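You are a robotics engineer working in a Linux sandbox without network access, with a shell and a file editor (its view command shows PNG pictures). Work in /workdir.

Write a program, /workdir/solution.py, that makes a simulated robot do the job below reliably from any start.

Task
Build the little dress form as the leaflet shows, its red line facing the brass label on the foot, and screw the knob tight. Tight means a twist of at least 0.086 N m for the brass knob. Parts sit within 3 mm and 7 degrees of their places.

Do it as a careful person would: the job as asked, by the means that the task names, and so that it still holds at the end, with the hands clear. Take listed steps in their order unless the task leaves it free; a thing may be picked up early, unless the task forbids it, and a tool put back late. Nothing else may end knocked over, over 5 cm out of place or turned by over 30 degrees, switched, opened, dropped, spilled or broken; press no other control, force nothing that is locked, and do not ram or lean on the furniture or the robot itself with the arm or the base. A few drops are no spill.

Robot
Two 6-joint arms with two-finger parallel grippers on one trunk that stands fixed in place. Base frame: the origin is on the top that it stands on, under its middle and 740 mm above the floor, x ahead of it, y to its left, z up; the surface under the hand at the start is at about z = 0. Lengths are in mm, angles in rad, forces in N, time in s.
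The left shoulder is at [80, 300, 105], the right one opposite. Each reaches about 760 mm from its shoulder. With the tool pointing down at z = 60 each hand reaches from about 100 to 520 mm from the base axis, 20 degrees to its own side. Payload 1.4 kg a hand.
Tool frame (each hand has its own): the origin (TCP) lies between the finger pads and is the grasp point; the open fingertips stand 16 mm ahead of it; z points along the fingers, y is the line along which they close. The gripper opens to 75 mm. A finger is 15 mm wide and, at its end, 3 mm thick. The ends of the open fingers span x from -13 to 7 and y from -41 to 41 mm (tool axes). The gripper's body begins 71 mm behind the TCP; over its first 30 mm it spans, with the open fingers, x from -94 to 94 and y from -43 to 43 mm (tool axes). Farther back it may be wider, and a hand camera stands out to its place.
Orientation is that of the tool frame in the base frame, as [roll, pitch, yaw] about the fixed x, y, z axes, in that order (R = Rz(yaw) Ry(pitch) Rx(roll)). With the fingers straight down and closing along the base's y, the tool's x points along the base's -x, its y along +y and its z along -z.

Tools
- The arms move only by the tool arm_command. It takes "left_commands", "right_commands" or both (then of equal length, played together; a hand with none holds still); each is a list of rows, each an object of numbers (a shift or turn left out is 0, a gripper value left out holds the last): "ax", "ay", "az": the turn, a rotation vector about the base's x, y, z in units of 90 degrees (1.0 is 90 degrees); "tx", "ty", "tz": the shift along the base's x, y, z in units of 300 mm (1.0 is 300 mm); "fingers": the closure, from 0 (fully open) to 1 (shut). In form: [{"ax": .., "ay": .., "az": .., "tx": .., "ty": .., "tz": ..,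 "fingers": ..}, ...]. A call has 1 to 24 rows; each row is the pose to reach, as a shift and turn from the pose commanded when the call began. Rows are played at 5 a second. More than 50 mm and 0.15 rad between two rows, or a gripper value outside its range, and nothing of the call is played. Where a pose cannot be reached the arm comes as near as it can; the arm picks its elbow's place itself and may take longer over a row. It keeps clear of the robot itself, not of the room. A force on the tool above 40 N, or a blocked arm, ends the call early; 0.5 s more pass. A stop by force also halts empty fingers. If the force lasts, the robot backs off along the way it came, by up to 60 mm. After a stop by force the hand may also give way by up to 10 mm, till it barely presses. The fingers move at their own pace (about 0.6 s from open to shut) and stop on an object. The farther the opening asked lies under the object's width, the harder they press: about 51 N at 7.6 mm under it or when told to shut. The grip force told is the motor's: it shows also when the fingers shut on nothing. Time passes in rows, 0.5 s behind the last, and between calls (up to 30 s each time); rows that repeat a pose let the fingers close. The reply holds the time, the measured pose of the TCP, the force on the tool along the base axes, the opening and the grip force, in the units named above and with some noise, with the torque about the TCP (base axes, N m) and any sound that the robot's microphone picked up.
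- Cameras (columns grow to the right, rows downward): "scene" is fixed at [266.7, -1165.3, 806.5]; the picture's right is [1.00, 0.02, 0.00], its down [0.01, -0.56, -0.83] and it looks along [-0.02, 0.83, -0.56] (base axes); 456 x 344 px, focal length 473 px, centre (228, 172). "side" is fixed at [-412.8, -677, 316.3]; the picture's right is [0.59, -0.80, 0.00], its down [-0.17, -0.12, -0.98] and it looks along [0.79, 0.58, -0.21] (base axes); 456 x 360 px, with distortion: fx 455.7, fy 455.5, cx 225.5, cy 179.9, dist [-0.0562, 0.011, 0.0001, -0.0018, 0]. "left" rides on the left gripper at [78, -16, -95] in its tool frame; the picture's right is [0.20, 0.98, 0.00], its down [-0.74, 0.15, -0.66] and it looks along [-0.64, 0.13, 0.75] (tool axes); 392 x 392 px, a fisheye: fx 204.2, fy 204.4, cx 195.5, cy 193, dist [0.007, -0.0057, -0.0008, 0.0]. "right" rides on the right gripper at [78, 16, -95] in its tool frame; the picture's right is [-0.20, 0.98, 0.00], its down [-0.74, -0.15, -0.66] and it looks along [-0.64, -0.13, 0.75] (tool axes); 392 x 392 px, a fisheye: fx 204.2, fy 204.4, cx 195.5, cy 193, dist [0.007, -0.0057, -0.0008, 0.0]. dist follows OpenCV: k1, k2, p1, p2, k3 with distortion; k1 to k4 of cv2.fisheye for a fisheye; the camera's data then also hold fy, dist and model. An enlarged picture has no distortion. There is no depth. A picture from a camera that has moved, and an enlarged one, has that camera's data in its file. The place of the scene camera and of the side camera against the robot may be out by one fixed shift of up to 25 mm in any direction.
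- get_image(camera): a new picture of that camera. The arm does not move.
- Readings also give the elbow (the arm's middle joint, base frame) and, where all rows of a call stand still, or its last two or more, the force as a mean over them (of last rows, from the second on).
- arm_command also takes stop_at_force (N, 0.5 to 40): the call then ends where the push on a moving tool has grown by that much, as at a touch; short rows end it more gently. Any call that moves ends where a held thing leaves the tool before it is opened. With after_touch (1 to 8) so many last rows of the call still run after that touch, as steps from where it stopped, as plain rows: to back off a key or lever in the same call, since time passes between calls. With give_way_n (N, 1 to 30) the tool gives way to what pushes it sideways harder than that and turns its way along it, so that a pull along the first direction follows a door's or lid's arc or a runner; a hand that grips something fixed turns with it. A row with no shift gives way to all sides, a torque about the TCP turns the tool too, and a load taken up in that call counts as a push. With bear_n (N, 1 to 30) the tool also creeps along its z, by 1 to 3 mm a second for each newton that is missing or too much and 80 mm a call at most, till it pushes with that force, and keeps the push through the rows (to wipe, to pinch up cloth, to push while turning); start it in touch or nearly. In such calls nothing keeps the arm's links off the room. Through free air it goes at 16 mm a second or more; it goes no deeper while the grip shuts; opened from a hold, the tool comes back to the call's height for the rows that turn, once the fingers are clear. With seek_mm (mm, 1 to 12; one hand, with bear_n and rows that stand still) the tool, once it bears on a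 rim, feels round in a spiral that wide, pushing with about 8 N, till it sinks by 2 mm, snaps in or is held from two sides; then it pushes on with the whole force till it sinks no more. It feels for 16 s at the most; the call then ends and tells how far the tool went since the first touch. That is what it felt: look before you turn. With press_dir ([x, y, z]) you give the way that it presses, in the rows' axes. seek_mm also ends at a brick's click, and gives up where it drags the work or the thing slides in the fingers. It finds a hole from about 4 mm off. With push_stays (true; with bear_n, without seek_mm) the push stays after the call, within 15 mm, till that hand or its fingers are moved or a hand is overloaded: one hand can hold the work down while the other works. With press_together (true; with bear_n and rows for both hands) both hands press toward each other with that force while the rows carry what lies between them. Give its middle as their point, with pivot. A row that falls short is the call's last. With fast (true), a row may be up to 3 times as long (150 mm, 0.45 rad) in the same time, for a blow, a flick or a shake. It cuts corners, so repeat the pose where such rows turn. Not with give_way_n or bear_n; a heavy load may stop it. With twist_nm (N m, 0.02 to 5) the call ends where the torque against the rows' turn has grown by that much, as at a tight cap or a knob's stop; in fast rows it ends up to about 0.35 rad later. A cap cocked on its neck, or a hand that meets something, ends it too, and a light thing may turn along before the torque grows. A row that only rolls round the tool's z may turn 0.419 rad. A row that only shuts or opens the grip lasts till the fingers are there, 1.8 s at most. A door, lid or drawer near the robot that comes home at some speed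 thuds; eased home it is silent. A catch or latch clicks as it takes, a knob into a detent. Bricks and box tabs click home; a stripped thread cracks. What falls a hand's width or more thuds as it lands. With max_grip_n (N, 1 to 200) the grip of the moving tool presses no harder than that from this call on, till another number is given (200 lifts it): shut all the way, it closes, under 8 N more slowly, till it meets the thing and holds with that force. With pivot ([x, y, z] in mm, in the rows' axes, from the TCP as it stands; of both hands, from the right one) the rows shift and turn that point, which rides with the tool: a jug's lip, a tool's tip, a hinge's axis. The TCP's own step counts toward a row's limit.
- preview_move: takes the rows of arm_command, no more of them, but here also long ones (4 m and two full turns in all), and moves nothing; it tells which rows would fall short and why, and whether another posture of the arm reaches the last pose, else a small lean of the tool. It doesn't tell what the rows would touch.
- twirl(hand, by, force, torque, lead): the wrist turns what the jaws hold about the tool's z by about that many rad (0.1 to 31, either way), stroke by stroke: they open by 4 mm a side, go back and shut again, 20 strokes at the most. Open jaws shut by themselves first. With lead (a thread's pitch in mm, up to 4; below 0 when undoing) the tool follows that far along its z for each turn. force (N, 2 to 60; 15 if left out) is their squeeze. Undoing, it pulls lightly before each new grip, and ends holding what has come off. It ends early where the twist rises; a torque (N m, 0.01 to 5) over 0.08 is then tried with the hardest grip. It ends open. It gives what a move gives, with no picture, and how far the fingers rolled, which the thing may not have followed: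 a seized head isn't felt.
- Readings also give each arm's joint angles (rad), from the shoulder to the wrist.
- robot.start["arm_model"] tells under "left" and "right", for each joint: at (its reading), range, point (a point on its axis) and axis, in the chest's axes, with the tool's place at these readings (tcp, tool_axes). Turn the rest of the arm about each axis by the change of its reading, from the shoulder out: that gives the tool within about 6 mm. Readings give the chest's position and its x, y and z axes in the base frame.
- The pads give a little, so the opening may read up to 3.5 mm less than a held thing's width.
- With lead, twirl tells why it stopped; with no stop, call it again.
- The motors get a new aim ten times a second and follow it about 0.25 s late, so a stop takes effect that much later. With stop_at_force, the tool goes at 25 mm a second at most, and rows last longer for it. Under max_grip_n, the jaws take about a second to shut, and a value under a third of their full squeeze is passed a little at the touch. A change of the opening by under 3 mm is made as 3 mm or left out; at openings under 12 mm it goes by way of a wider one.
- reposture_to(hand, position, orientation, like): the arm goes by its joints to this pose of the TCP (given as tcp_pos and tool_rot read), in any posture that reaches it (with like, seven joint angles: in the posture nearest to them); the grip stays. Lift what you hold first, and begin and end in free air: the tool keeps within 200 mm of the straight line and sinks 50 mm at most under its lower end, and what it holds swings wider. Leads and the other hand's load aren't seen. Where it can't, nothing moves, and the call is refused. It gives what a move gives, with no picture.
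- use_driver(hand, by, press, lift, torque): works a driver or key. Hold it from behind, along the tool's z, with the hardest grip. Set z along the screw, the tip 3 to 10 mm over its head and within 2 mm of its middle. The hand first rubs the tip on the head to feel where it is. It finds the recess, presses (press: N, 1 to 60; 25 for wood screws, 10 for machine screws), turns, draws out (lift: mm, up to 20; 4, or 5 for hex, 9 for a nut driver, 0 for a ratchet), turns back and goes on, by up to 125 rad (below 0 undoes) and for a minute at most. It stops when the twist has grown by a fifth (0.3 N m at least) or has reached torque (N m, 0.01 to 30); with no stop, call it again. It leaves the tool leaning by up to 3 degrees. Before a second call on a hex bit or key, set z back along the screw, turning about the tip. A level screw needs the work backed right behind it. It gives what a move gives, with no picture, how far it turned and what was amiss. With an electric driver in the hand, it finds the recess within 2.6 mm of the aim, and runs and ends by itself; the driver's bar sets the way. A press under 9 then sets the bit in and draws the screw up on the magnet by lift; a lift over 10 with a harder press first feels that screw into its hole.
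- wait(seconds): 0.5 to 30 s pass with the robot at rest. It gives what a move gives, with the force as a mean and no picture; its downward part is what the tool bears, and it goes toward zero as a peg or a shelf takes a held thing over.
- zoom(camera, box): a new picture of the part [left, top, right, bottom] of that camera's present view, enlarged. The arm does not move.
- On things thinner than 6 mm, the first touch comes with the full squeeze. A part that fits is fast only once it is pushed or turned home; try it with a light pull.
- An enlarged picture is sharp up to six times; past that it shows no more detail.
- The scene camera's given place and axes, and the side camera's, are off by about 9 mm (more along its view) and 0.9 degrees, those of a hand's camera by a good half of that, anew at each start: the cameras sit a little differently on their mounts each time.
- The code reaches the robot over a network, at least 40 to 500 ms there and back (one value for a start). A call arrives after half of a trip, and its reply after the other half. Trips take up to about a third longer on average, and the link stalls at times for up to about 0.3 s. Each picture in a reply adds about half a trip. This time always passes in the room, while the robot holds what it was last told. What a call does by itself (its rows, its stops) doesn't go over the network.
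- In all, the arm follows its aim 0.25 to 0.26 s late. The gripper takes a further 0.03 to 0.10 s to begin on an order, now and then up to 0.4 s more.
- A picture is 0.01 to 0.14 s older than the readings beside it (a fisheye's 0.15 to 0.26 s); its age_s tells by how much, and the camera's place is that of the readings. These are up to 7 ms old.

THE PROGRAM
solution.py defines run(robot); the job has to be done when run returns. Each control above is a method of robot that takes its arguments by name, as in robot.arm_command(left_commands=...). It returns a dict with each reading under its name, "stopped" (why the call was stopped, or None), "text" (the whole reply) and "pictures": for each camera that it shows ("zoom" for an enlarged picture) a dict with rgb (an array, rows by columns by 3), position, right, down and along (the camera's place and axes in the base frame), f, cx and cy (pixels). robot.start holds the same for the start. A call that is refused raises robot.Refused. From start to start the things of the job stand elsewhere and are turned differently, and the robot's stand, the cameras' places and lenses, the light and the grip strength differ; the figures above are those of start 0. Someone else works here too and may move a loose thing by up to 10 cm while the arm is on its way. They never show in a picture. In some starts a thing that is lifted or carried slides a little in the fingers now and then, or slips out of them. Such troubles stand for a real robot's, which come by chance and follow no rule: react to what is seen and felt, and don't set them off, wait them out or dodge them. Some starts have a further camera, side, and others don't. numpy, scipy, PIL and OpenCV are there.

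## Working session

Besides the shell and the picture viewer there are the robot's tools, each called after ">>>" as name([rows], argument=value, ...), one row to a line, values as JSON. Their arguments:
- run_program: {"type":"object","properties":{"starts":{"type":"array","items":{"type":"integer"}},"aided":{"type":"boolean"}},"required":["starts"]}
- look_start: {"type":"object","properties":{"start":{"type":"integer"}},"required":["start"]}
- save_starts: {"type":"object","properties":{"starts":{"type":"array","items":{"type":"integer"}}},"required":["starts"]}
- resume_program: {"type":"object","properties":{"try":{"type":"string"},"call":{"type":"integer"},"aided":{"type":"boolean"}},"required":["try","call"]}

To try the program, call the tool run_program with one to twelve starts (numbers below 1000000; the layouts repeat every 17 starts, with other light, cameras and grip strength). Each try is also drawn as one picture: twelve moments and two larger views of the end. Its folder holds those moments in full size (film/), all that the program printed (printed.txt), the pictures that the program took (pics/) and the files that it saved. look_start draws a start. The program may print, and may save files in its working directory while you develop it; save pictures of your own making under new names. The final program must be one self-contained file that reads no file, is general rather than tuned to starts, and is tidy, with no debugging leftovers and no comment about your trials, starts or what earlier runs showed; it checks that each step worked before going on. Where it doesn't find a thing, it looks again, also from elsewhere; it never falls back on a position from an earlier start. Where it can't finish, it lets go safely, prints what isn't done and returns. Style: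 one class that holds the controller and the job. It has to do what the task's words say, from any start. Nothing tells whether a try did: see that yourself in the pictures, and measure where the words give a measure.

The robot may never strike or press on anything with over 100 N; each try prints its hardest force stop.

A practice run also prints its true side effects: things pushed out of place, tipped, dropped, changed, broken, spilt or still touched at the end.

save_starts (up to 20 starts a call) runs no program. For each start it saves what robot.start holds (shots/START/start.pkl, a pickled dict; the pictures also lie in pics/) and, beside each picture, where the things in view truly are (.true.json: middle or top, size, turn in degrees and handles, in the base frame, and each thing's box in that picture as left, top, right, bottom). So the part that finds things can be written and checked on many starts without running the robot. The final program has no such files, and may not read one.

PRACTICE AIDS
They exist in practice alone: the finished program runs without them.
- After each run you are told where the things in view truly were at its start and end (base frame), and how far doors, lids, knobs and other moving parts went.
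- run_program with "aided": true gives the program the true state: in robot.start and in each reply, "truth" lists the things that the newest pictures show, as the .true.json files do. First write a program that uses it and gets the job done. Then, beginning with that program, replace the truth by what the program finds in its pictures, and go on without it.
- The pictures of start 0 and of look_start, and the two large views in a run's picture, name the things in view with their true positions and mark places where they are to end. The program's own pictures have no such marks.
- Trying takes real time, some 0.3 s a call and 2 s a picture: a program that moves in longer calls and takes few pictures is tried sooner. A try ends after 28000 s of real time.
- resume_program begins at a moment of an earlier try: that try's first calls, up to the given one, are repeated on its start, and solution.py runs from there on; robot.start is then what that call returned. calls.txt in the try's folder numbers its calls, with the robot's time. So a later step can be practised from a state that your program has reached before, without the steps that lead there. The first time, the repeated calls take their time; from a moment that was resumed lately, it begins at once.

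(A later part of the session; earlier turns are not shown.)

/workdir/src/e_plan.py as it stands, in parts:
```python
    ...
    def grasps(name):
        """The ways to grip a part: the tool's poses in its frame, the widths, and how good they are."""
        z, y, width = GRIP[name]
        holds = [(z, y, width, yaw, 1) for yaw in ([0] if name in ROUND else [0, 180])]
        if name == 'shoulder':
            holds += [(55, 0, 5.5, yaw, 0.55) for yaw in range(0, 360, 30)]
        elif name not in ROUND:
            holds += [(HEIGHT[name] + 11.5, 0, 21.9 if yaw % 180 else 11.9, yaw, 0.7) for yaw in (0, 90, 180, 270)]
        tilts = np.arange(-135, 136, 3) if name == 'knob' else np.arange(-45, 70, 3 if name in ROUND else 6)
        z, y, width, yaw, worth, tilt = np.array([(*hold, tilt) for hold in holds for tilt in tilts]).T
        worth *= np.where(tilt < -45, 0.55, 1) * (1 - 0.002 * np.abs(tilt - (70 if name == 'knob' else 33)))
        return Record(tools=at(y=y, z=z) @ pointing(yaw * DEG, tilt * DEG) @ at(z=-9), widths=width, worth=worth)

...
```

```bash
cd /workdir; sed -i 's/for hold in holds for tilt in tilts\]).T/for hold in holds for tilt in tilts], float).T/' src/e_plan.py; ./lg 34 4 | head -70; ./lg 34 7 | grep -vE 'watch|press' | head -40
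```

```text
     0 survey #0
    69  map_table 735 [[541, -249, -159], [541, -162, -72], [538, -75, 12], [520, 186, 282], [517, 279, 375], [511, 372, 465]
    69 plan ring #60 [148.45 117.65   0.  ] right tilt 33 w 54 score 1.00 False
    69 pick ring #60
    86  STOPPED stopped in row 3 (right hand): the held thing left the tool; the commanded pose is now the measured one
    87  gap 48.2 3.3
    88 put_on ring #74
   100  watch True [ -0.07   3.45  67.67   9.57 -13.48  -3.85] F [1.9, 2.6, 2.3]
   100  align FAILED ring
   100 put_on FAILED ring
   100 set_down ring #83
   114 plan ring #92 [148.45 117.65   0.  ] right tilt 33 w 54 score 1.00 False
   114 pick ring #92
   133  STOPPED stopped in row 5 (right hand): the held thing left the tool; the commanded pose is now the measured one
   134  gap 48.3 1.8
   135 put_on ring #107
   146  watch True [  1.61   3.79  70.21  10.45 -11.68  -5.47] F [1.8, 2.5, 1.3]
   146  align FAILED ring
   146 put_on FAILED ring
   146 set_down ring #116
   161 plan ring #125 [148.45 117.65   0.  ] right tilt 33 w 54 score 1.00 False
   161 pick ring #125
   180  gap 49.9 0.1
   181 put_on ring #141
   188  TRUE ring held [409.32  93.06  95.6 ] ([147.0, 116.0, 9.0], -135.0, 'tilt', 0)
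   188  lose ring #149
   191  still_held FAILED ring
   191 put_on FAILED ring
   206 plan ring #161 [147.92 116.31   0.02] right tilt 33 w 54 score 0.99 False
   206 pick ring #161
   206  move FAILED left
   233  gap 47.4 2.4
   234 put_on ring #177
   245  watch True [ -1.58   3.78  69.31   9.12 -15.86   4.03] F [1.9, 1.8, 0.9]
   245  align FAILED ring
   245 put_on FAILED ring
   245 set_down ring #186
   260 plan ring #195 [147.92 116.31   0.02] right tilt 33 w 54 score 0.99 False
   260 pick ring #195
   279  gap 47.5 2.2
   280 put_on ring #209
   291  watch True [ -0.28   1.56  68.63  10.45 -13.87   0.12] F [2.1, 2.0, 0.3]
   291  align FAILED ring
   291 put_on FAILED ring
   291 set_down ring #218
   306 plan ring #227 [147.92 116.31   0.02] right tilt 33 w 54 score 0.99 False
   306 pick ring #227
   325  gap 49.9 0.1
   327 put_on ring #243
   339  watch False [ 18.69  -5.92  92.05 -29.99   2.92  -3.62] F [1.8, 2.3, 1.2]
   339  watch True [ 17.68 -16.74  96.8  -48.85   6.42 -16.68] F [1.8, 2.3, 1.2]
   362  press (2, 2)  3.4 [ 0.16  1.09 66.16  0.02 -0.12  0.01] F [-0.5, -0.6, 2.1]
   369  press (2, 2)  4.4 [-0.85  0.18 64.31 -0.08 -0.    0.07] F [-0.7, 0.0, 1.6]
   372  press (2, 2)  3.7 [ 0.6   0.11 65.95  0.05  0.01  0.25] F [0.5, 0.3, 1.1]
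   372  watch False [ 2.09  2.71 65.59  0.29  0.11  0.49] F [0.5, 0.3, 1.1]
   372  watch False [ 6.34  3.76 64.02  3.61 -1.96  0.  ] F [0.5, 0.3, 1.1]
   372  align FAILED ring
   372 put_on FAILED ring
   372 NOT DONE there is no place to set the ring down
   372 NOT DONE there is no place to set the ring down
   372 end #278 cpu 25
     0 survey #0
    80  map_table 723 [[376, -753, -678], [556, -291, -201], [553, -204, -114], [553, -117, -27], [523, 132, 225], [556, 222,
    80 plan ring #68 [522.82  47.32  -0.02] left tilt 33 w 54 score 0.99 False
    80 pick ring #68
    99  gap 48.7 3.2
   100 put_on ring #81
   126  STOPPED stopped in row 1 (left hand): the held thing left the tool; the commanded pose is now the measured one
   128  STOPPED stopped (left hand): the held thing left the tool; the commanded pose is now the measured one
   128  glide False [-1.55 -2.79 60.89 -0.53  0.61 -0.82] F [-0.5, 0.7, 0.2]
   130  glide True [-2.07 -1.85 60.43 -0.4   0.4   2.42] F [-0.7, 1.5, -0.2]
   133  glide True [-1.96 -1.85 60.43 -0.29  0.79 -2.  ] F [1.5, -2.1, 0.9]
   134  STOPPED stopped in row 4 (left hand): the held thing left the tool; the commanded pose is now the measured one
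   135  glide False [-1.8  -2.04 60.63 -0.3   0.91 -1.13] F [0.4, -1.3, 0.2]
   137  STOPPED stopped in row 6 (left hand): the held thing left the tool; the commanded pose is now the measured one
   138  glide False [-3.32 -0.65 60.12 -0.1   0.64 -3.7 ] F [0.7, 0.0, 0.0]
   138  lower FAILED ring
   190  glide True [-1.82 -0.37 57.88 -0.13  0.3  -0.13] F [2.0, -1.3, 1.8]
   226  before [-1.43 -1.49  2.21 -2.59  1.91 -0.32]
   226  seated True [-0.27 -0.3  -0.17  0.08  0.06  0.76]
```

```bash
cd /workdir; sed -n '/pick ring #60/,/set_down ring #83/p' runs/034_start4/log.txt | cut -c1-120;  sed -n '/put_on ring #243/,$p' runs/034_start4/log.txt | grep 'p[0-9][0-9][0-9]' | cut -c1-120 | tr -s ' ' | tr '\n' ';'
```

```text
    69 pick ring #60
        p037 r foot 1.00 bust 0.83 ring 0.86 wais 0.80 neck 0.97 slee 0.91
        p038 r ring 0.99
        p039 r ring 0.99
    86  STOPPED stopped in row 3 (right hand): the held thing left the tool; the commanded pose is now the measured one
    87  gap 48.2 3.3
       p040 r ring 0.83
    88 put_on ring #74
        p041 r foot 0.96 bust 0.76 wais 0.92 seat 0.84
        p042 r !ring 0.28
        p043 r ring 0.91
        p044 r ring 0.77 foot 0.99
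        p045 l ring 1.00 foot 0.84
   100  watch True [ -0.07   3.45  67.67   9.57 -13.48  -3.85] F [1.9, 2.6, 2.3]
   100  align FAILED ring
   100 put_on FAILED ring
   100 set_down ring #83
 p103 r foot 0.99 bust 0.87 wais 0.91; p104 r !ring 0.12; p105 r !ring 0.12; p106 r ring 0.58; p107 r !ring 0.30 foot 0.97; p108 l !ring 0.14 foot 0.90; p109 r !ring 0.29; p110 r !ring 0.47; p111 r ring 0.77; p112 r ring 0.69 foot 1.00; p113 l !ring 0.13 foot 0.89; p114 r !ring 0.33 foot 0.98; p115 l !ring 0.24 foot 0.85; p116 r !ring 0.36; p117 r !ring 0.45; p118 r ring 0.57; p119 r !ring 0.45; p120 l !ring 0.31 foot 0.86;
```

```bash
cd /workdir && ls && wc -l src/* dev/* && cat mk mkr lg
```

```text
D.pkl
ba0.py
ba1.py
cand.npy
dev
ed.py
fixk.py
geo.pkl
k1.py
k2.py
k3.py
k4.py
kin.pkl
kin.py
kin2.py
kin3.py
kin4.pkl
kin4.py
kin5.py
kin6.py
lg
maps.py
mk
mkr
mont.py
off.py
paint.pkl
pcol.py
pics
res.pkl
runs
sh.py
shots
show.py
sim.py
solution.py
src
start0
t1.py
t10.py
t11.py
t12.py
t13.py
t14.py
t2.py
t3.py
t4.py
t5.py
t6.py
t7.py
t8.py
t9.py
tab.py
util.py
v
   118 src/a_head.py
   153 src/b_math.py
   225 src/c_shape.py
   354 src/d_core.py
   248 src/e_plan.py
   189 src/f_find.py
   223 src/g_handle.py
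   134 src/h_job.py
    10 src/z_run.py
    23 dev/aid.py
    56 dev/e1.py
    60 dev/e2.py
    22 dev/e3.py
    12 dev/full.py
    57 dev/geo0.py
     2 dev/k1.py
    23 dev/k2.py
    22 dev/k3.py
     9 dev/k4.py
   109 dev/lib0.py
    20 dev/s1.py
    58 dev/tools.py
    95 dev/trace.py
   148 dev/vis.py
    18 dev/x1.py
    24 dev/x2.py
    23 dev/x3.py
     5 dev/x4.py
    21 dev/x5.py
    20 dev/x6.py
    24 dev/x7.py
  2505 total
#!/bin/bash
cat src/[a-z]_*.py "$@" > solution.py
#!/bin/bash
# mkr RUN START CALL files...
d=$(printf 'runs/%03d_start%s' $1 $2); c=$3; shift 3
./mk "$@"; echo "STATE='$(base64 -w0 $d/state$c.pkl)'" >> solution.py
#!/bin/bash
# lg RUN START [pattern]
grep -v '^ *p[0-9]' $(printf 'runs/%03d_start%s' $1 $2)/log.txt | grep -E "${3:-.}" | cut -c1-${W:-125}
```

```bash
cd /workdir && cat src/a_*.py src/b_*.py src/c_*.py
```

```text
"""Builds the little dress form on its iron foot and screws the brass knob tight.

The hand cameras match shape models of the parts to their pictures.  One Kalman filter holds the
poses of all parts together with the errors of both arms, so every look also calibrates the arm.
Lengths are in mm, angles in rad, and poses are 4 x 4 matrices.  A part's own frame has its origin
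in the middle of its underside, z up, x along its length, and its front toward -y.
"""
from types import SimpleNamespace as Record

import cv2
import numpy as np
from scipy.spatial import ConvexHull
from scipy.spatial.transform import Rotation

DEG = np.pi / 180

# ---------------------------------------------------------------- the robot

SIDES = {'left': 1, 'right': -1}
JOINT_ZERO = np.array([0, 0, 90, 90, 90, 0]) * DEG
JOINT_LOW = np.array([-2.583, -1.536, 0.035, -1.536, 0.035, -2.059])
JOINT_HIGH = np.array([3.019, 2.059, 3.054, 1.536, 3.107, 2.059])
JOINT_POINTS = np.array([[60, 300, 64], [80, 300, 105], [80, 300, 369], [325, 300, 429], [325, 300, 355],
                         [325, 300, 319.7]])
JOINT_AXES = np.array([[0, 0, -1], [0, 1, 0], [0, 1, 0], [0, 1, 0], [1, 0, 0], [0, 0, 1]])
TOOL_POINT = np.array([281, 300, 188.7])
JOINT_LAG = np.array([7.5, 18, 11, 10, 9.5, 9.5]) * 1e-3  # how far friction keeps a joint behind its aim
JOINT_PLAY = np.array([3, 0.5, 0, 0, 1, 1]) * 1e-3  # how far a link stays behind its motor
CAMERA_MOUNT = {'left': (78, -16, -94.8, -0.5997, -0.4879, 1.3036),
                'right': (78, 16, -94.8, -0.5154, -0.6325, 1.6898)}
# Balls (x, y, z, radius) that fill the left arm's links in their zero posture, the hand and a finger.
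LINK_BALLS = [[(60, 300, 35, 46), (70, 300, 100, 46)], [(80, 300, z, 36) for z in (155, 205, 255, 310, 369)],
              [(105, 300, 405, 38)] + [(x, 300, 429, 35) for x in (150, 195, 240, 285)],
              [(325, 300, 429, 40), (350, 300, 390, 40), (365, 300, 355, 38)], [(325, 300, 345, 36)]]
HAND_BALLS = ([(85, -18, -106, 21), (5, -4, -114, 12), (30, -9, -112, 12), (55, -13, -110, 12), (-44, 0, -108, 34),
               (-44, 0, -140, 34), (-80, 0, -98, 24)] + [(x, y, -74, 18) for x in (-80, -45, -10) for y in (-30, 0, 30)])
FINGER_BALLS = [(2, 2, 13.5, 3.5), (-4, 2, 13.5, 3.5), (0, 4, 3, 5.5), (-12, 4, 2, 5.5), (-1, 7, -12, 8),
                (-22, 7, -10, 8), (-3, 10, -30, 11), (-22, 10, -28, 11), (-42, 10, -30, 11), (-7, 14, -52, 15),
                (-35, 14, -52, 15), (-62, 14, -52, 15), (-85, 14, -56, 15)]
BODY_BALLS = np.array([(70, y, 100, 56) for y in (-300, 300)] + [(64, y, 21, 48) for y in (-375, -300, -225, 225, 300, 375)]
                      + [(26 - 0.39 * z, 0, z, 38) for z in range(0, 600, 40)] + [(-20, 0, 20, 60)])
PARKED = np.array([-0.75, -0.45, 1.35, 0.95, 1.57, 0])
FISHEYE_RIM = 222
OPEN_GAP = 75.0

# What is estimated of each arm: where it lies in the filter's state, its expected value and its spread.
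OFFSETS, STAND, SAG, MOUNT, WOBBLE = slice(0, 6), slice(6, 12), slice(12, 15), slice(15, 21), slice(21, 27)
ARM_MEAN = np.r_[0, 0.008, [0] * 8, -0.019, 0, 1.7e-5, 2.3e-5, 4.5e-5, [0] * 12]
ARM_SPREAD = np.r_[0.008, 0.008, 0.01, 0.055, 0.04, 0.04, 25, 12, 12, 0.003, 0.005, 0.001, [1.5e-5] * 3,
                   3, 3.5, 6, [0.006] * 3, [0.55] * 3, [0.002] * 3]

# ---------------------------------------------------------------- the parts

# Colours as (brightness, red - blue, green - others) in log units against the table's colour:
# the mean, then the lower triangle of the root of the covariance.
PAINTS = {
    'table': (0.15, 0.01, 0.00, 0.204, 0.002, 0.052, 0.000, 0.000, 0.025),
    'cream': (-0.02, 0.45, 0.05, 0.310, 0.010, 0.071, 0.003, 0.005, 0.027),
    'wood': (-0.14, 0.70, 0.05, 0.333, -0.004, 0.085, 0.007, 0.015, 0.034),
    'brown': (-0.64, 0.55, -0.04, 0.350, 0.034, 0.163, 0.005, 0.005, 0.028),
    'yellow': (0.01, 1.12, 0.31, 0.269, -0.142, 0.254, -0.068, 0.105, 0.036),
    'green': (-0.32, 0.10, 0.38, 0.269, 0.043, 0.079, -0.085, -0.067, 0.072),
    'blue': (-0.34, -0.46, -0.11, 0.255, 0.114, 0.164, 0.001, 0.004, 0.027),
    'purple': (-0.27, -0.02, -0.38, 0.265, 0.046, 0.076, 0.065, 0.061, 0.072),
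    'red': (-0.75, 1.07, -0.38, 0.313, -0.051, 0.202, 0.036, -0.097, 0.066),
    'black': (-0.69, 0.22, -0.01, 0.441, 0.025, 0.074, 0.005, 0.004, 0.028),
    'brass': (-0.55, 1.09, 0.26, 0.301, -0.060, 0.304, -0.029, 0.083, 0.051),
    'steel': (-0.32, 0.17, 0.00, 0.532, 0.000, 0.111, 0.001, 0.001, 0.027),
    'label': (-0.06, 1.18, 0.28, 0.202, -0.032, 0.119, -0.009, 0.037, 0.031),
    'hole': (-1.43, 0.84, -0.09, 0.548, -0.085, 0.187, 0.026, 0.007, 0.174),
    'felt': (-0.43, 0.59, -0.25, 0.418, -0.029, 0.194, 0.039, -0.104, 0.043),
    'iron': (-0.66, 0.14, -0.01, 0.273, 0.033, 0.101, 0.000, 0.000, 0.026),
}
PAINT = {name: number for number, name in enumerate(PAINTS)}
PAINT_MEAN = np.array([p[:3] for p in PAINTS.values()], np.float32)
PAINT_WHITEN = np.linalg.inv([[[p[3], 0, 0], [p[4], p[5], 0], p[6:]] for p in PAINTS.values()]).astype(np.float32)
OPPONENT = np.array([[1 / 3, 1 / 3, 1 / 3], [1, 0, -1], [-0.5, 1, -0.5]], np.float32)

# Outlines at several heights: (z, half length, half depth, y of the middle), or (z, radius).
SECTIONS = {
    'seat': ('blue', [(0, 40.1, 27.1, 1), (10, 41.95, 28.65, 1.5), (20.1, 42.75, 29.2, 1.9), (26, 42.85, 29.3, 1.95)]),
    'hip': ('green', [(0, 42.7, 29.15, 2), (11, 41.5, 28.6, 1.75), (22.1, 38.85, 27.2, 1.25), (28, 37.3, 26.3, 1)]),
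    'waist': ('black', [(0, 37.15, 26.1, 1), (10, 33.7, 24.25, 0.55), (20.1, 30.5, 22.2, 0.2), (26, 29.7, 21.7, 0)]),
    'midriff': ('yellow', [(0, 29.4, 21.45, 0), (10, 30.2, 22.25, -0.4), (20.1, 32.1, 24.05, -0.7), (26, 33, 25.1, -1)]),
    'bust': ('purple', [(0, 33.15, 25.05, -1), (12, 35.6, 28.25, -2.45), (24.1, 38, 29.1, -2.8), (30, 38.75, 27.85, -2)]),
}
SHOULDER = [(0, 38.6, 27.6, -2), (9, 41.4, 25.35, -0.25), (17, 43.2, 22.35, 0.9), (23, 39, 19.7, 0.8),
            (28, 28.7, 17.2, 0.5), (31, 17.1, 15.8, 0)]
ORDER = ['foot', 'ring', 'sleeve', 'plate', 'seat', 'hip', 'waist', 'midriff', 'bust', 'shoulder', 'neck', 'disc',
         'knob']
HEIGHT = dict(zip(ORDER, [20, 18, 36, 13, 26, 28, 26, 26, 30, 31, 18, 10, 28]))

SHAPE_SPREAD = np.array([0.04, 0.04, 0.04, 0.002, 0.002, 0.002])  # what the models' own errors add to a fit
FINGER = [(-62, 46, 13, -40), (-20, 23, 8, -17), (0, 13, 4, -7), (16, 6, 1.5, -1)]  # z, half width and thickness, x
ROUND = ('ring', 'sleeve', 'neck', 'disc', 'knob')
KEYED = ORDER[3:10]
PEG = {name: 'foot' if i < 3 else below if i < 9 else 'shoulder' for i, (below, name) in enumerate(zip(ORDER, ORDER[1:]))}
PEG_TIP = {'foot': 83, 'shoulder': 70.5, **{name: HEIGHT[name] + 9.05 for name in ORDER[3:9]}}
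# How a part is gripped by its sides: the height and the y of the pads' middle, and the width there.
GRIP = {'ring': (12.5, 0, 54), 'sleeve': (25, 0, 32), 'plate': (11.5, 0, 54), 'seat': (15, 1.9, 58.6),
        'hip': (13, 1.9, 58), 'waist': (12.5, 0.9, 51.5), 'midriff': (16, -1, 50), 'bust': (16, -2.7, 58.2),
        'shoulder': (12, -1.5, 54), 'neck': (12, 0, 29), 'disc': (11, 0, 31), 'knob': (10.5, 0, 21.6)}
# What marks a part from above: its paint, at which height, the radius within it and the radius beyond it.
MARKS = {'foot': ('iron', 18, 48, 70), 'ring': ('felt', 14, 22, 35), 'sleeve': ('brown', 22, 13, 30),
         'plate': ('brown', 12, 26, 47), 'seat': ('blue', 26, 27, 55), 'hip': ('green', 28, 25, 55),
         'waist': ('black', 26, 21, 50), 'midriff': ('yellow', 26, 24, 46), 'bust': ('purple', 30, 27, 54),
         'shoulder': ('cream', 18, 23, 52), 'neck': ('cream', 11, 12, 23), 'disc': ('brown', 7, 13, 22),
         'knob': ('brass', 11, 8, 21)}
CELL = 3
CELLS = np.stack(np.meshgrid(np.arange(-30, 780, CELL), np.arange(-750, 750, CELL), indexing='ij'), -1)
# The left hand's poses for looking over the table: x, y, and the yaw and tilt in degrees.
SURVEY = [(380, 340, 15, 30), (260, 290, 45, 30), (260, 390, 75, 30), (300, 340, 75, 40), (300, 140, 30, 20),
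          (140, 40, -45, 30), (340, 40, -90, 40), (260, 290, -60, 30)]
HOVER = 40  # how far above a part the hand stops to look at it
FELT_GAP = 48.4  # the felt ring would be squashed by a firm grip
KNOB_GAP = 40  # how far the jaws open between two strokes round the knob
TWIST = 0.1  # N m beyond the joints' friction that end a stroke: over tight, and too little to turn the foot
IN_JAWS = np.array([1.2, 1.2, 1.2, 0.03, 0.03, 0.03])  # how far a part may shift as the jaws close on it

# ---------------------------------------------------------------- poses and kinematics

def unit(v):
    return v / (np.linalg.norm(v, axis=-1, keepdims=True) + 1e-12)


def skew(v):
    return np.cross(np.eye(3), v[..., None, :])


def pose(step):
    """The pose for (..., 6) values: a shift and a rotation vector."""
    step = np.asarray(step, float)
    angle = np.linalg.norm(step[..., 3:], axis=-1)[..., None, None]
    k = skew(unit(step[..., 3:]))
    result = np.zeros(step.shape[:-1] + (4, 4))
    result[..., :3, :3] = np.eye(3) + np.sin(angle) * k + (1 - np.cos(angle)) * k @ k
    result[..., :3, 3] = step[..., :3]
    result[..., 3, 3] = 1
    return result


def step_of(frame):
    """The reverse of pose()."""
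    turn = Rotation.from_matrix(frame[..., :3, :3].reshape(-1, 3, 3)).as_rotvec()
    return np.concatenate([frame[..., :3, 3], turn.reshape(frame.shape[:-2] + (3,))], -1)


def at(x=0.0, y=0.0, z=0.0, roll=0.0, pitch=0.0, yaw=0.0):
    """A pose from a shift and a rotation vector, whose parts may be arrays."""
    return pose(np.stack(np.broadcast_arrays(x, y, z, roll, pitch, yaw), -1))


inverse = np.linalg.inv


def carry(frame, points):
    return points @ np.swapaxes(frame[..., :3, :3], -1, -2) + frame[..., None, :3, 3]


def adjoint(frame):
    rot = frame[:3, :3]
    return np.block([[rot, skew(frame[:3, 3]) @ rot], [np.zeros((3, 3)), rot]])


def yaw_of(frame):
    return np.arctan2(frame[..., 1, 0], frame[..., 0, 0])


def tilt_of(frame):
    return np.arccos(np.clip(frame[..., 2, 2], -1, 1))


def wrapped(angle):
    return (angle + np.pi) % (2 * np.pi) - np.pi


def pointing(yaw, tilt):
    """The tool with its jaws level, pointing down and tilted toward the direction yaw."""
    return at(yaw=yaw) @ at(pitch=np.pi - tilt)


def link_frames(hand, angles):
    """How each of the six links is moved from its zero posture, and lastly the tool's pose."""
    side = SIDES[hand]
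    points, axes = JOINT_POINTS * [1, side, 1], JOINT_AXES * [side, 1, side]
    turns = (angles - JOINT_ZERO)[..., None] * axes
    frames = pose(np.concatenate([points + 0 * turns, turns], -1)) @ at(*-points.T)
    for i in range(1, 6):
        frames[..., i, :, :] = frames[..., i - 1, :, :] @ frames[..., i, :, :]
    return np.concatenate([frames, frames[..., 5:, :, :] @ at(*TOOL_POINT * [1, side, 1], pitch=np.pi)], -3)


def tool_at(hand, angles):
    return link_frames(hand, angles)[..., 6, :, :]


def angles_for(hand, tool):
    """Joint angles for tool poses; nan where the arm is too short."""
    side = SIDES[hand]
    rot = tool[..., :3, :3] * [-1, 1, -1]
    wrist = tool[..., :3, 3] + rot @ [44, 0, 166.3] - [60, 300 * side, 105]
    bearing = np.arctan2(wrist[..., 1], wrist[..., 0])
    rot = at(yaw=-bearing)[..., :3, :3] @ rot
    pitch = np.arctan2(rot[..., 0, 2], rot[..., 2, 2])
    out = np.hypot(wrist[..., 0], wrist[..., 1]) - 20 + 74 * np.sin(pitch)
    up = wrist[..., 2] + 74 * np.cos(pitch)
    upper, fore = 264, np.hypot(245, 60)
    cosine = (out ** 2 + up ** 2 - upper ** 2 - fore ** 2) / (2 * upper * fore)
    bend = np.arccos(np.where(abs(cosine) < 1, cosine, np.nan))
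    shoulder = np.arctan2(out, up) - np.arctan2(fore * np.sin(bend), upper + fore * np.cos(bend))
    elbow = bend + np.arctan2(60, 245)
    return np.stack([-side * bearing, shoulder, elbow, wrapped(pitch + np.pi - shoulder - elbow),
                     np.pi / 2 - side * np.arcsin(np.clip(rot[..., 1, 2], -1, 1)),
                     side * np.arctan2(rot[..., 1, 0], rot[..., 1, 1])], -1)


def room_in_joints(angles):
    """How far the joints are from their ends, and the elbow from being stretched."""
    room = np.minimum(angles - JOINT_LOW, JOINT_HIGH - angles).min(-1)
    return np.nan_to_num(np.minimum(room, 0.3 * (angles[..., 2] - 0.3)), nan=-9)


def bent_by(errors, angles):
    """What offsets and gravity add to the joint angles."""
    pitch = np.cumsum(angles[..., 1:4], -1)
    reach = np.stack([264 * np.sin(pitch[..., 0]), 252 * np.sin(pitch[..., 1] - 0.24), 130 * np.sin(pitch[..., 2])], -1)
    sag = errors[..., SAG] * np.cumsum(reach[..., ::-1], -1)[..., ::-1]
    return errors[..., OFFSETS] + sag @ np.eye(6)[1:4]


def stand_of(hand, errors):
    foot = at(*JOINT_POINTS[0] * [1, SIDES[hand], 1])
    return foot @ pose(errors[..., STAND]) @ inverse(foot)


def true_tool(hand, angles, errors):
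    return stand_of(hand, errors) @ tool_at(hand, angles + bent_by(errors, angles)) @ pose(errors[..., WOBBLE])


def true_mount(hand, errors):
    return pose(CAMERA_MOUNT[hand]) @ pose(errors[..., MOUNT])


def arm_balls(hand, angles, gap, load=()):
    """The balls that fill an arm and its load: their middles and radii, from the base outward."""
    mirror = [1, SIDES[hand], 1, 1]
    finger = np.array(FINGER_BALLS) + [0, gap / 2, 0, 0]
    groups = [np.array(balls) * mirror for balls in LINK_BALLS]
    groups.append(np.vstack([np.array(HAND_BALLS) * mirror, finger, finger * [1, -1, 1, 1], *load]))
    frames = link_frames(hand, angles)
    return (np.concatenate([carry(frames[..., i, :, :], balls[:, :3]) for i, balls in zip((0, 1, 2, 3, 4, 6), groups)], -2),
            np.concatenate(groups)[:, 3])


def ball_gaps(first, first_radii, second, second_radii):
    """The least distance between two sets of balls."""
    square = ((first ** 2).sum(-1)[..., None] + (second ** 2).sum(-1)[..., None, :]
              - 2 * first @ np.swapaxes(second, -1, -2))
    return (np.sqrt(square.clip(0)) - first_radii[:, None] - second_radii).min((-2, -1))



def runs_of(flags):
    """The first index of each run of true flags, and the one after its last."""
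    return np.flatnonzero(np.diff(np.r_[0, flags, 0])).reshape(-1, 2)


def on_table(frame, shift, turn):
    """The spread, in its own axes, of a part that may be shifted and turned on the table."""
    up = np.abs(frame[2, :3])
    return np.r_[0.05 + shift * np.sqrt(1 - up.clip(max=1) ** 2), 0.001 + turn * up]

# ---------------------------------------------------------------- shape models

def oval(power=2.0, count=40):
    """Unit outline of a superellipse; its last and first points lie either side of the front."""
    t = (np.arange(count) + 0.5) * 2 * np.pi / count - np.pi / 2
    c = np.c_[np.cos(t), np.sin(t)]
    return c / ((np.abs(c) ** power).sum(1) ** (1 / power))[:, None]


def oblong(bevel_x=1e-3, bevel_y=1e-3):
    """Unit outline of a rectangle with cut corners."""
    x, y = 1 - bevel_x, 1 - bevel_y
    return np.array([[x, -1], [1, -y], [1, y], [x, 1], [-x, 1], [-1, y], [-1, -y], [-x, -1]])


def loft(rings, paints, outline, creases=(), stripe=None):
    """A nearly convex solid through the rings, with one paint for each band from bottom to top."""
    rings = np.array([list(r) + [r[1], 0, 0][len(r) - 2:] for r in rings], float)
    ends = rings[[0, -1]] * [1, 1e-3, 1e-3, 1, 1]
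    z, a, b, y, x = np.vstack([ends[0], rings, ends[1]]).T[:, :, None]
    grid = np.stack([x + a * outline[:, 0], y + b * outline[:, 1], z + 0 * outline[:, 0]], -1)
    rows, count = grid.shape[:2]
    paints = [paints] * (rows - 1) if isinstance(paints, str) else paints
    paint = np.repeat([[PAINT[p]] for p in paints], count, axis=1)
    if stripe:
        grid[1:stripe + 1, [0, -1], 0] = 2, -2
        paint[1:stripe, -1] = PAINT['red']
    after = np.roll(grid, -1, 1)
    normals = np.cross(after[:-1] - grid[1:], after[1:] - grid[:-1]).reshape(-1, 3)
    index = np.arange(rows * count).reshape(rows, count)
    around = np.stack([index[1:-1], np.roll(index, -1, 1)[1:-1], index[:-2], index[1:-1]], -1).reshape(-1, 4)
    upward = np.stack([index[:-1], index[1:], np.roll(index, 1, 1)[:-1], index[:-1]], -1).reshape(-1, 4)
    edges = np.vstack([around, upward])
    points, paint = grid.reshape(-1, 3), paint.ravel()
    marked = paint[edges[:, 2]] != paint[edges[:, 3]]
    marked[:len(around)] |= np.isin(around[:, 0] // count - 1, creases)
    planes = ConvexHull(points).equations
    middle = (points.min(0) + points.max(0)) / 2
    return Record(points=points, normals=unit(normals), areas=np.linalg.norm(normals, axis=1) / 2, paints=paint,
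                  centres=((grid[:-1] + grid[1:] + after[:-1] + after[1:]) / 4).reshape(-1, 3),
                  ends=edges[:, :2], faces=edges[:, 2:], marked=marked, middle=middle,
                  half=points.max(0) - middle,
                  planes=planes[np.unique(np.round(planes * [12, 12, 12, 1]), axis=0, return_index=True)[1]],
                  radius=np.linalg.norm(points - middle, axis=1).max())


def part_shapes():
    """The solids that make up each part."""
    def tenon(z):
        return loft([(z, 10.95, 5.95), (z + 8.5, 10.95, 5.95), (z + 9.05, 10.35, 5.35)], 'wood', oblong(0.06, 0.1))

    def bored(hole, rings, paint, crease=True):
        return loft([(0, hole)] + rings + [(rings[-1][0], hole)], ['hole'] + [paint] * (len(rings) + 1) + ['hole'],
                    oval(2, 32), [len(rings)] if crease else [])

    shapes = {name: [loft(rings, ['cream'] * 3 + [paint] * 2, oval(2.39), stripe=4), tenon(rings[-1][0])]
              for name, (paint, rings) in SECTIONS.items()}
    shapes['foot'] = [loft([(0.3, 59.7), (15.5, 59.7), (16.4, 58.7), (19.5, 54.3)], 'iron', oval(2, 64)),
                      loft([(19.5, 4.82), (82.4, 4.82), (83, 4.2)], 'steel', oblong(0.1, 0.1)),
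                      loft([(20.5, 22.4, 5.83, -41.65), (20.6, 22.4, 5.83, -41.65)], 'label', oblong())]
    shapes['ring'] = [bored(7.3, [(0, 24), (3.8, 26.85), (12.4, 27), (18, 23.1)], 'felt')]
    shapes['sleeve'] = [loft([(0, 15.95), (4.9, 15.95), (8, 13.55)], 'brown', oval(2, 32)),
                        loft([(8, 13.55), (14, 15.9), (19, 16), (24, 15.4), (28, 13.55)], 'brown', oval(2, 32)),
                        loft([(28, 13.55), (30.9, 15.95), (36, 16), (36, 7.35)], ['brown'] * 4 + ['hole'],
                             oval(2, 32), [2])]
    shapes['plate'] = [loft([(0, 39.95, 26.95), (13, 39.95, 26.95)], 'brown', oval(2.39), [1]), tenon(13)]
    shapes['shoulder'] = [loft(SHOULDER, 'cream', oval(2.38), stripe=6),
                          loft([(31, 2.76), (69.9, 2.76), (70.5, 2.16)], 'steel', oval(2, 12))]
    shapes['neck'] = [bored(3.3, [(0, 14.85), (6, 13.8), (12, 13.2), (18, 13.1)], 'cream')]
    shapes['disc'] = [bored(3.25, [(0, 15.15), (8.5, 15.5), (9.9, 14.4)], 'brown', False)]
    shapes['knob'] = [loft([(0, 3.15), (0, 10.8), (15.5, 10.8), (16.8, 9.5)], ['hole'] + ['brass'] * 4, oval(2, 24)),
                      loft([(16.8, 2.9), (20.3, 7.1), (23, 7.2), (28, 2)], 'brass', oval(2, 16))]
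    return shapes


def resting_poses(name):
    """Poses about a spot on the table from which to start fitting a part."""
    turns = at(yaw=np.arange(0, 360 if name in ('foot', 'knob') else 180, 30) * DEG)
    if name == 'knob':
        return [*turns @ at(z=GRIP[name][2] / 2, pitch=90 * DEG) @ at(z=-12), np.eye(4)]
    return turns[:1] if name in ROUND else turns


def opening(width):
    """How far the jaws open to take something of that width."""
    return np.minimum(OPEN_GAP, width + 22)


def distance_to(solid, points):
    """Roughly how far points (in its own frame) are from a solid."""
    offset, radius = np.abs(points - solid.middle), solid.half[:2].min()
    aside = np.linalg.norm((offset[..., :2] - solid.half[:2] + radius).clip(0), axis=-1) - radius
    above = offset[..., 2] - solid.half[2]
    return np.hypot(aside.clip(0), above.clip(0)) + np.maximum(aside, above).clip(max=0)


def filling(solid):
    """Balls that fill a solid."""
    lines = [np.linspace(-h, h, int(h / 9) + 1 + (h > 2)) for h in (solid.half - 8).clip(0)]
    points = solid.middle + np.stack(np.meshgrid(*lines), -1).reshape(-1, 3)
    return np.c_[points, np.full(len(points), 9)]


def hides(solid, eye, points, grow=-0.35):
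    """Which of the points lie behind the solid, seen from the eye (all in its own frame)."""
    ray = points - eye
    t = np.clip(ray @ (solid.middle - eye) / (ray * ray).sum(1), 0, 1)
    near = np.linalg.norm(eye + t[:, None] * ray - solid.middle, axis=1) < solid.radius + max(grow, 0)
    hidden = np.zeros(len(points), bool)
    if near.any():
        slope = ray[near] @ solid.planes[:, :3].T
        cut = (grow - solid.planes[:, 3] - solid.planes[:, :3] @ eye) / np.where(slope == 0, 1e-9, slope)
        hidden[near] = np.where(slope < 0, cut, 0).max(1) < np.where(slope >= 0, cut, 1).min(1).clip(max=1)
    return hidden


def edge_samples(solid, eye, spacing):
    """Points on the outline and the marked lines as seen from the eye, about `spacing` rad apart."""
    facing = (solid.normals * unit(eye - solid.centres)).sum(1)[solid.faces]
    rim = (facing[:, 0] > 0) != (facing[:, 1] > 0)
    chosen = np.flatnonzero(rim | (solid.marked & (facing.min(1) > 0.12)))
    a, b = solid.points[solid.ends[chosen, 0]], solid.points[solid.ends[chosen, 1]]
    run = np.r_[0, np.cumsum(np.linalg.norm(unit(a - eye) - unit(b - eye), axis=1))]
    stops = np.arange(spacing / 2, run[-1], spacing)
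    k = np.searchsorted(run, stops) - 1
    share = ((stops - run[k]) / (run[k + 1] - run[k]))[:, None]
    edge = chosen[k]
    faces = np.where((facing[edge, 0] > 0)[:, None], solid.faces[edge], solid.faces[edge, ::-1])
    along = unit(b - a)[k]
    across = solid.centres[faces[:, 1]] - solid.centres[faces[:, 0]]
    across -= along * (across * along).sum(1, keepdims=True)
    return dict(point=a[k] + share * (b - a)[k], along=along,
                outward=unit(np.where(rim[edge, None], solid.normals[faces].sum(1), across)),
                inner=solid.paints[faces[:, 0]], outer=np.where(rim[edge], -1, solid.paints[faces[:, 1]]))


# ---------------------------------------------------------------- pictures

def log_colour(rgb):
    return np.log(cv2.GaussianBlur(rgb.astype(np.float32), (0, 0), 0.6) + 8) @ OPPONENT.T


def as_picture(data, table):
    """A hand camera's picture with its lens, and its colours against the table's."""
    return Record(rgb=data['rgb'], colour=(log_colour(data['rgb']) - table).astype(np.float32),
                  focal=np.array([data['f'], data.get('fy', data['f'])]),
                  centre=np.array([data['cx'], data['cy']]) - 0.5, size=np.array(data['rgb'].shape[1::-1]),
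                  lens=[*data['dist'][::-1], 1] if data.get('model') == 'fisheye' else None)


def project(picture, points):
    """Pixels of points given in the camera's frame."""
    if picture.lens is None:
        return points[..., :2] / np.maximum(points[..., 2:], 1) * picture.focal + picture.centre
    r = np.linalg.norm(points[..., :2], axis=-1, keepdims=True) + 1e-9
    t = np.arctan2(r, points[..., 2:])
    return points[..., :2] * t * np.polyval(picture.lens, t * t) / r * picture.focal + picture.centre


def rays(picture, pixels):
    xy = (pixels - picture.centre) / picture.focal
    if picture.lens is None:
        return unit(np.c_[xy, np.ones(len(xy))])
    r = t = np.linalg.norm(xy, axis=1) + 1e-9
    for _ in range(4):
        t = r / np.polyval(picture.lens, t * t)
    return np.c_[xy * (np.sin(t) / r)[:, None], np.cos(t)]


def shows(picture, pixels, border=3):
    inside = ((pixels > border) & (pixels < picture.size - 1 - border)).all(-1)
    if picture.lens is not None:
        inside &= np.linalg.norm(pixels - picture.centre, axis=-1) < FISHEYE_RIM - border
    return inside


def sample(image, pixels):
    flat = pixels.reshape(len(pixels), -1, 2).astype(np.float32)
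    found = cv2.remap(image, flat, None, cv2.INTER_LINEAR, borderMode=cv2.BORDER_REPLICATE)
    return found.reshape(pixels.shape[:-1] + image.shape[2:])


def from_above(picture, camera, layers, height):
    """The layers of a picture, drawn on the table's cells as if all they show were at that height."""
    pixels = project(picture, carry(inverse(camera), np.dstack([CELLS, np.full(CELLS.shape[:2], height)])))
    return np.moveaxis(sample(layers, pixels) * shows(picture, pixels)[..., None], -1, 0).astype(np.float32)


def ring_mean(cells, inner, outer):
    steps = np.arange(-(outer // CELL), outer // CELL + 1) * CELL
    radius = np.hypot(*np.meshgrid(steps, steps))
    ring = (radius >= inner) & (radius <= outer)
    return cv2.filter2D(cells, -1, ring / ring.sum())


def misfit(colour, paint):
    """Squared distance of (n, m, 3) colours from one paint, or from n paints."""
    d = (colour - PAINT_MEAN[paint][..., None, :]) @ np.swapaxes(PAINT_WHITEN[paint], -1, -2)
    return (d * d).sum(-1)


def likeness(colour, paint, limit=9):
    return 1 / (1 + (misfit(colour, paint) / limit) ** 3)


def find_edges(picture, edges, reach):
    """The likeliest edges along each normal: their offsets in pixels and their scores."""
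    gap = 3 if picture.lens is None else 2
    steps = np.arange(-reach - gap - 1, reach + gap + 2)
    side = edges.normal[:, None, ::-1] * [1, -1]
    line = edges.pixel[:, None] + steps[:, None] * edges.normal[:, None]
    colour = sum(sample(picture.colour, line + s * side) for s in (-1.2, 0, 1.2)) / 3
    first = likeness(colour, edges.inner)
    second = np.where((edges.outer < 0)[:, None], 1 - 0.7 * first, likeness(colour, edges.outer))
    light = np.exp(colour[..., :1] * 0.5)
    tone = np.concatenate([light * 2, colour[..., 1:] * light * [1.2, 1.6]], -1)
    slope = np.linalg.norm(tone[:, 2:] - tone[:, :-2], axis=-1)[:, gap - 1:1 - gap]
    left, mid, right = slope[:, :-2], slope[:, 1:-1], slope[:, 2:]
    score = (mid > left) * (mid >= right) * mid ** 2 / (mid ** 2 + 0.08 ** 2) * (mid > 0.03)
    score *= first[:, 1:-2 * gap - 1] * second[:, 2 * gap + 1:-1] * shows(picture, line[:, gap + 1:-gap - 1], gap + 1)
    offset = steps[gap + 1:-gap - 1] + 0.5 * (left - right) / np.minimum(left - 2 * mid + right, -1e-6)
    best = np.argsort(-score, axis=1)[:, :4]
    return np.take_along_axis(offset, best, 1), np.take_along_axis(score, best, 1)
```

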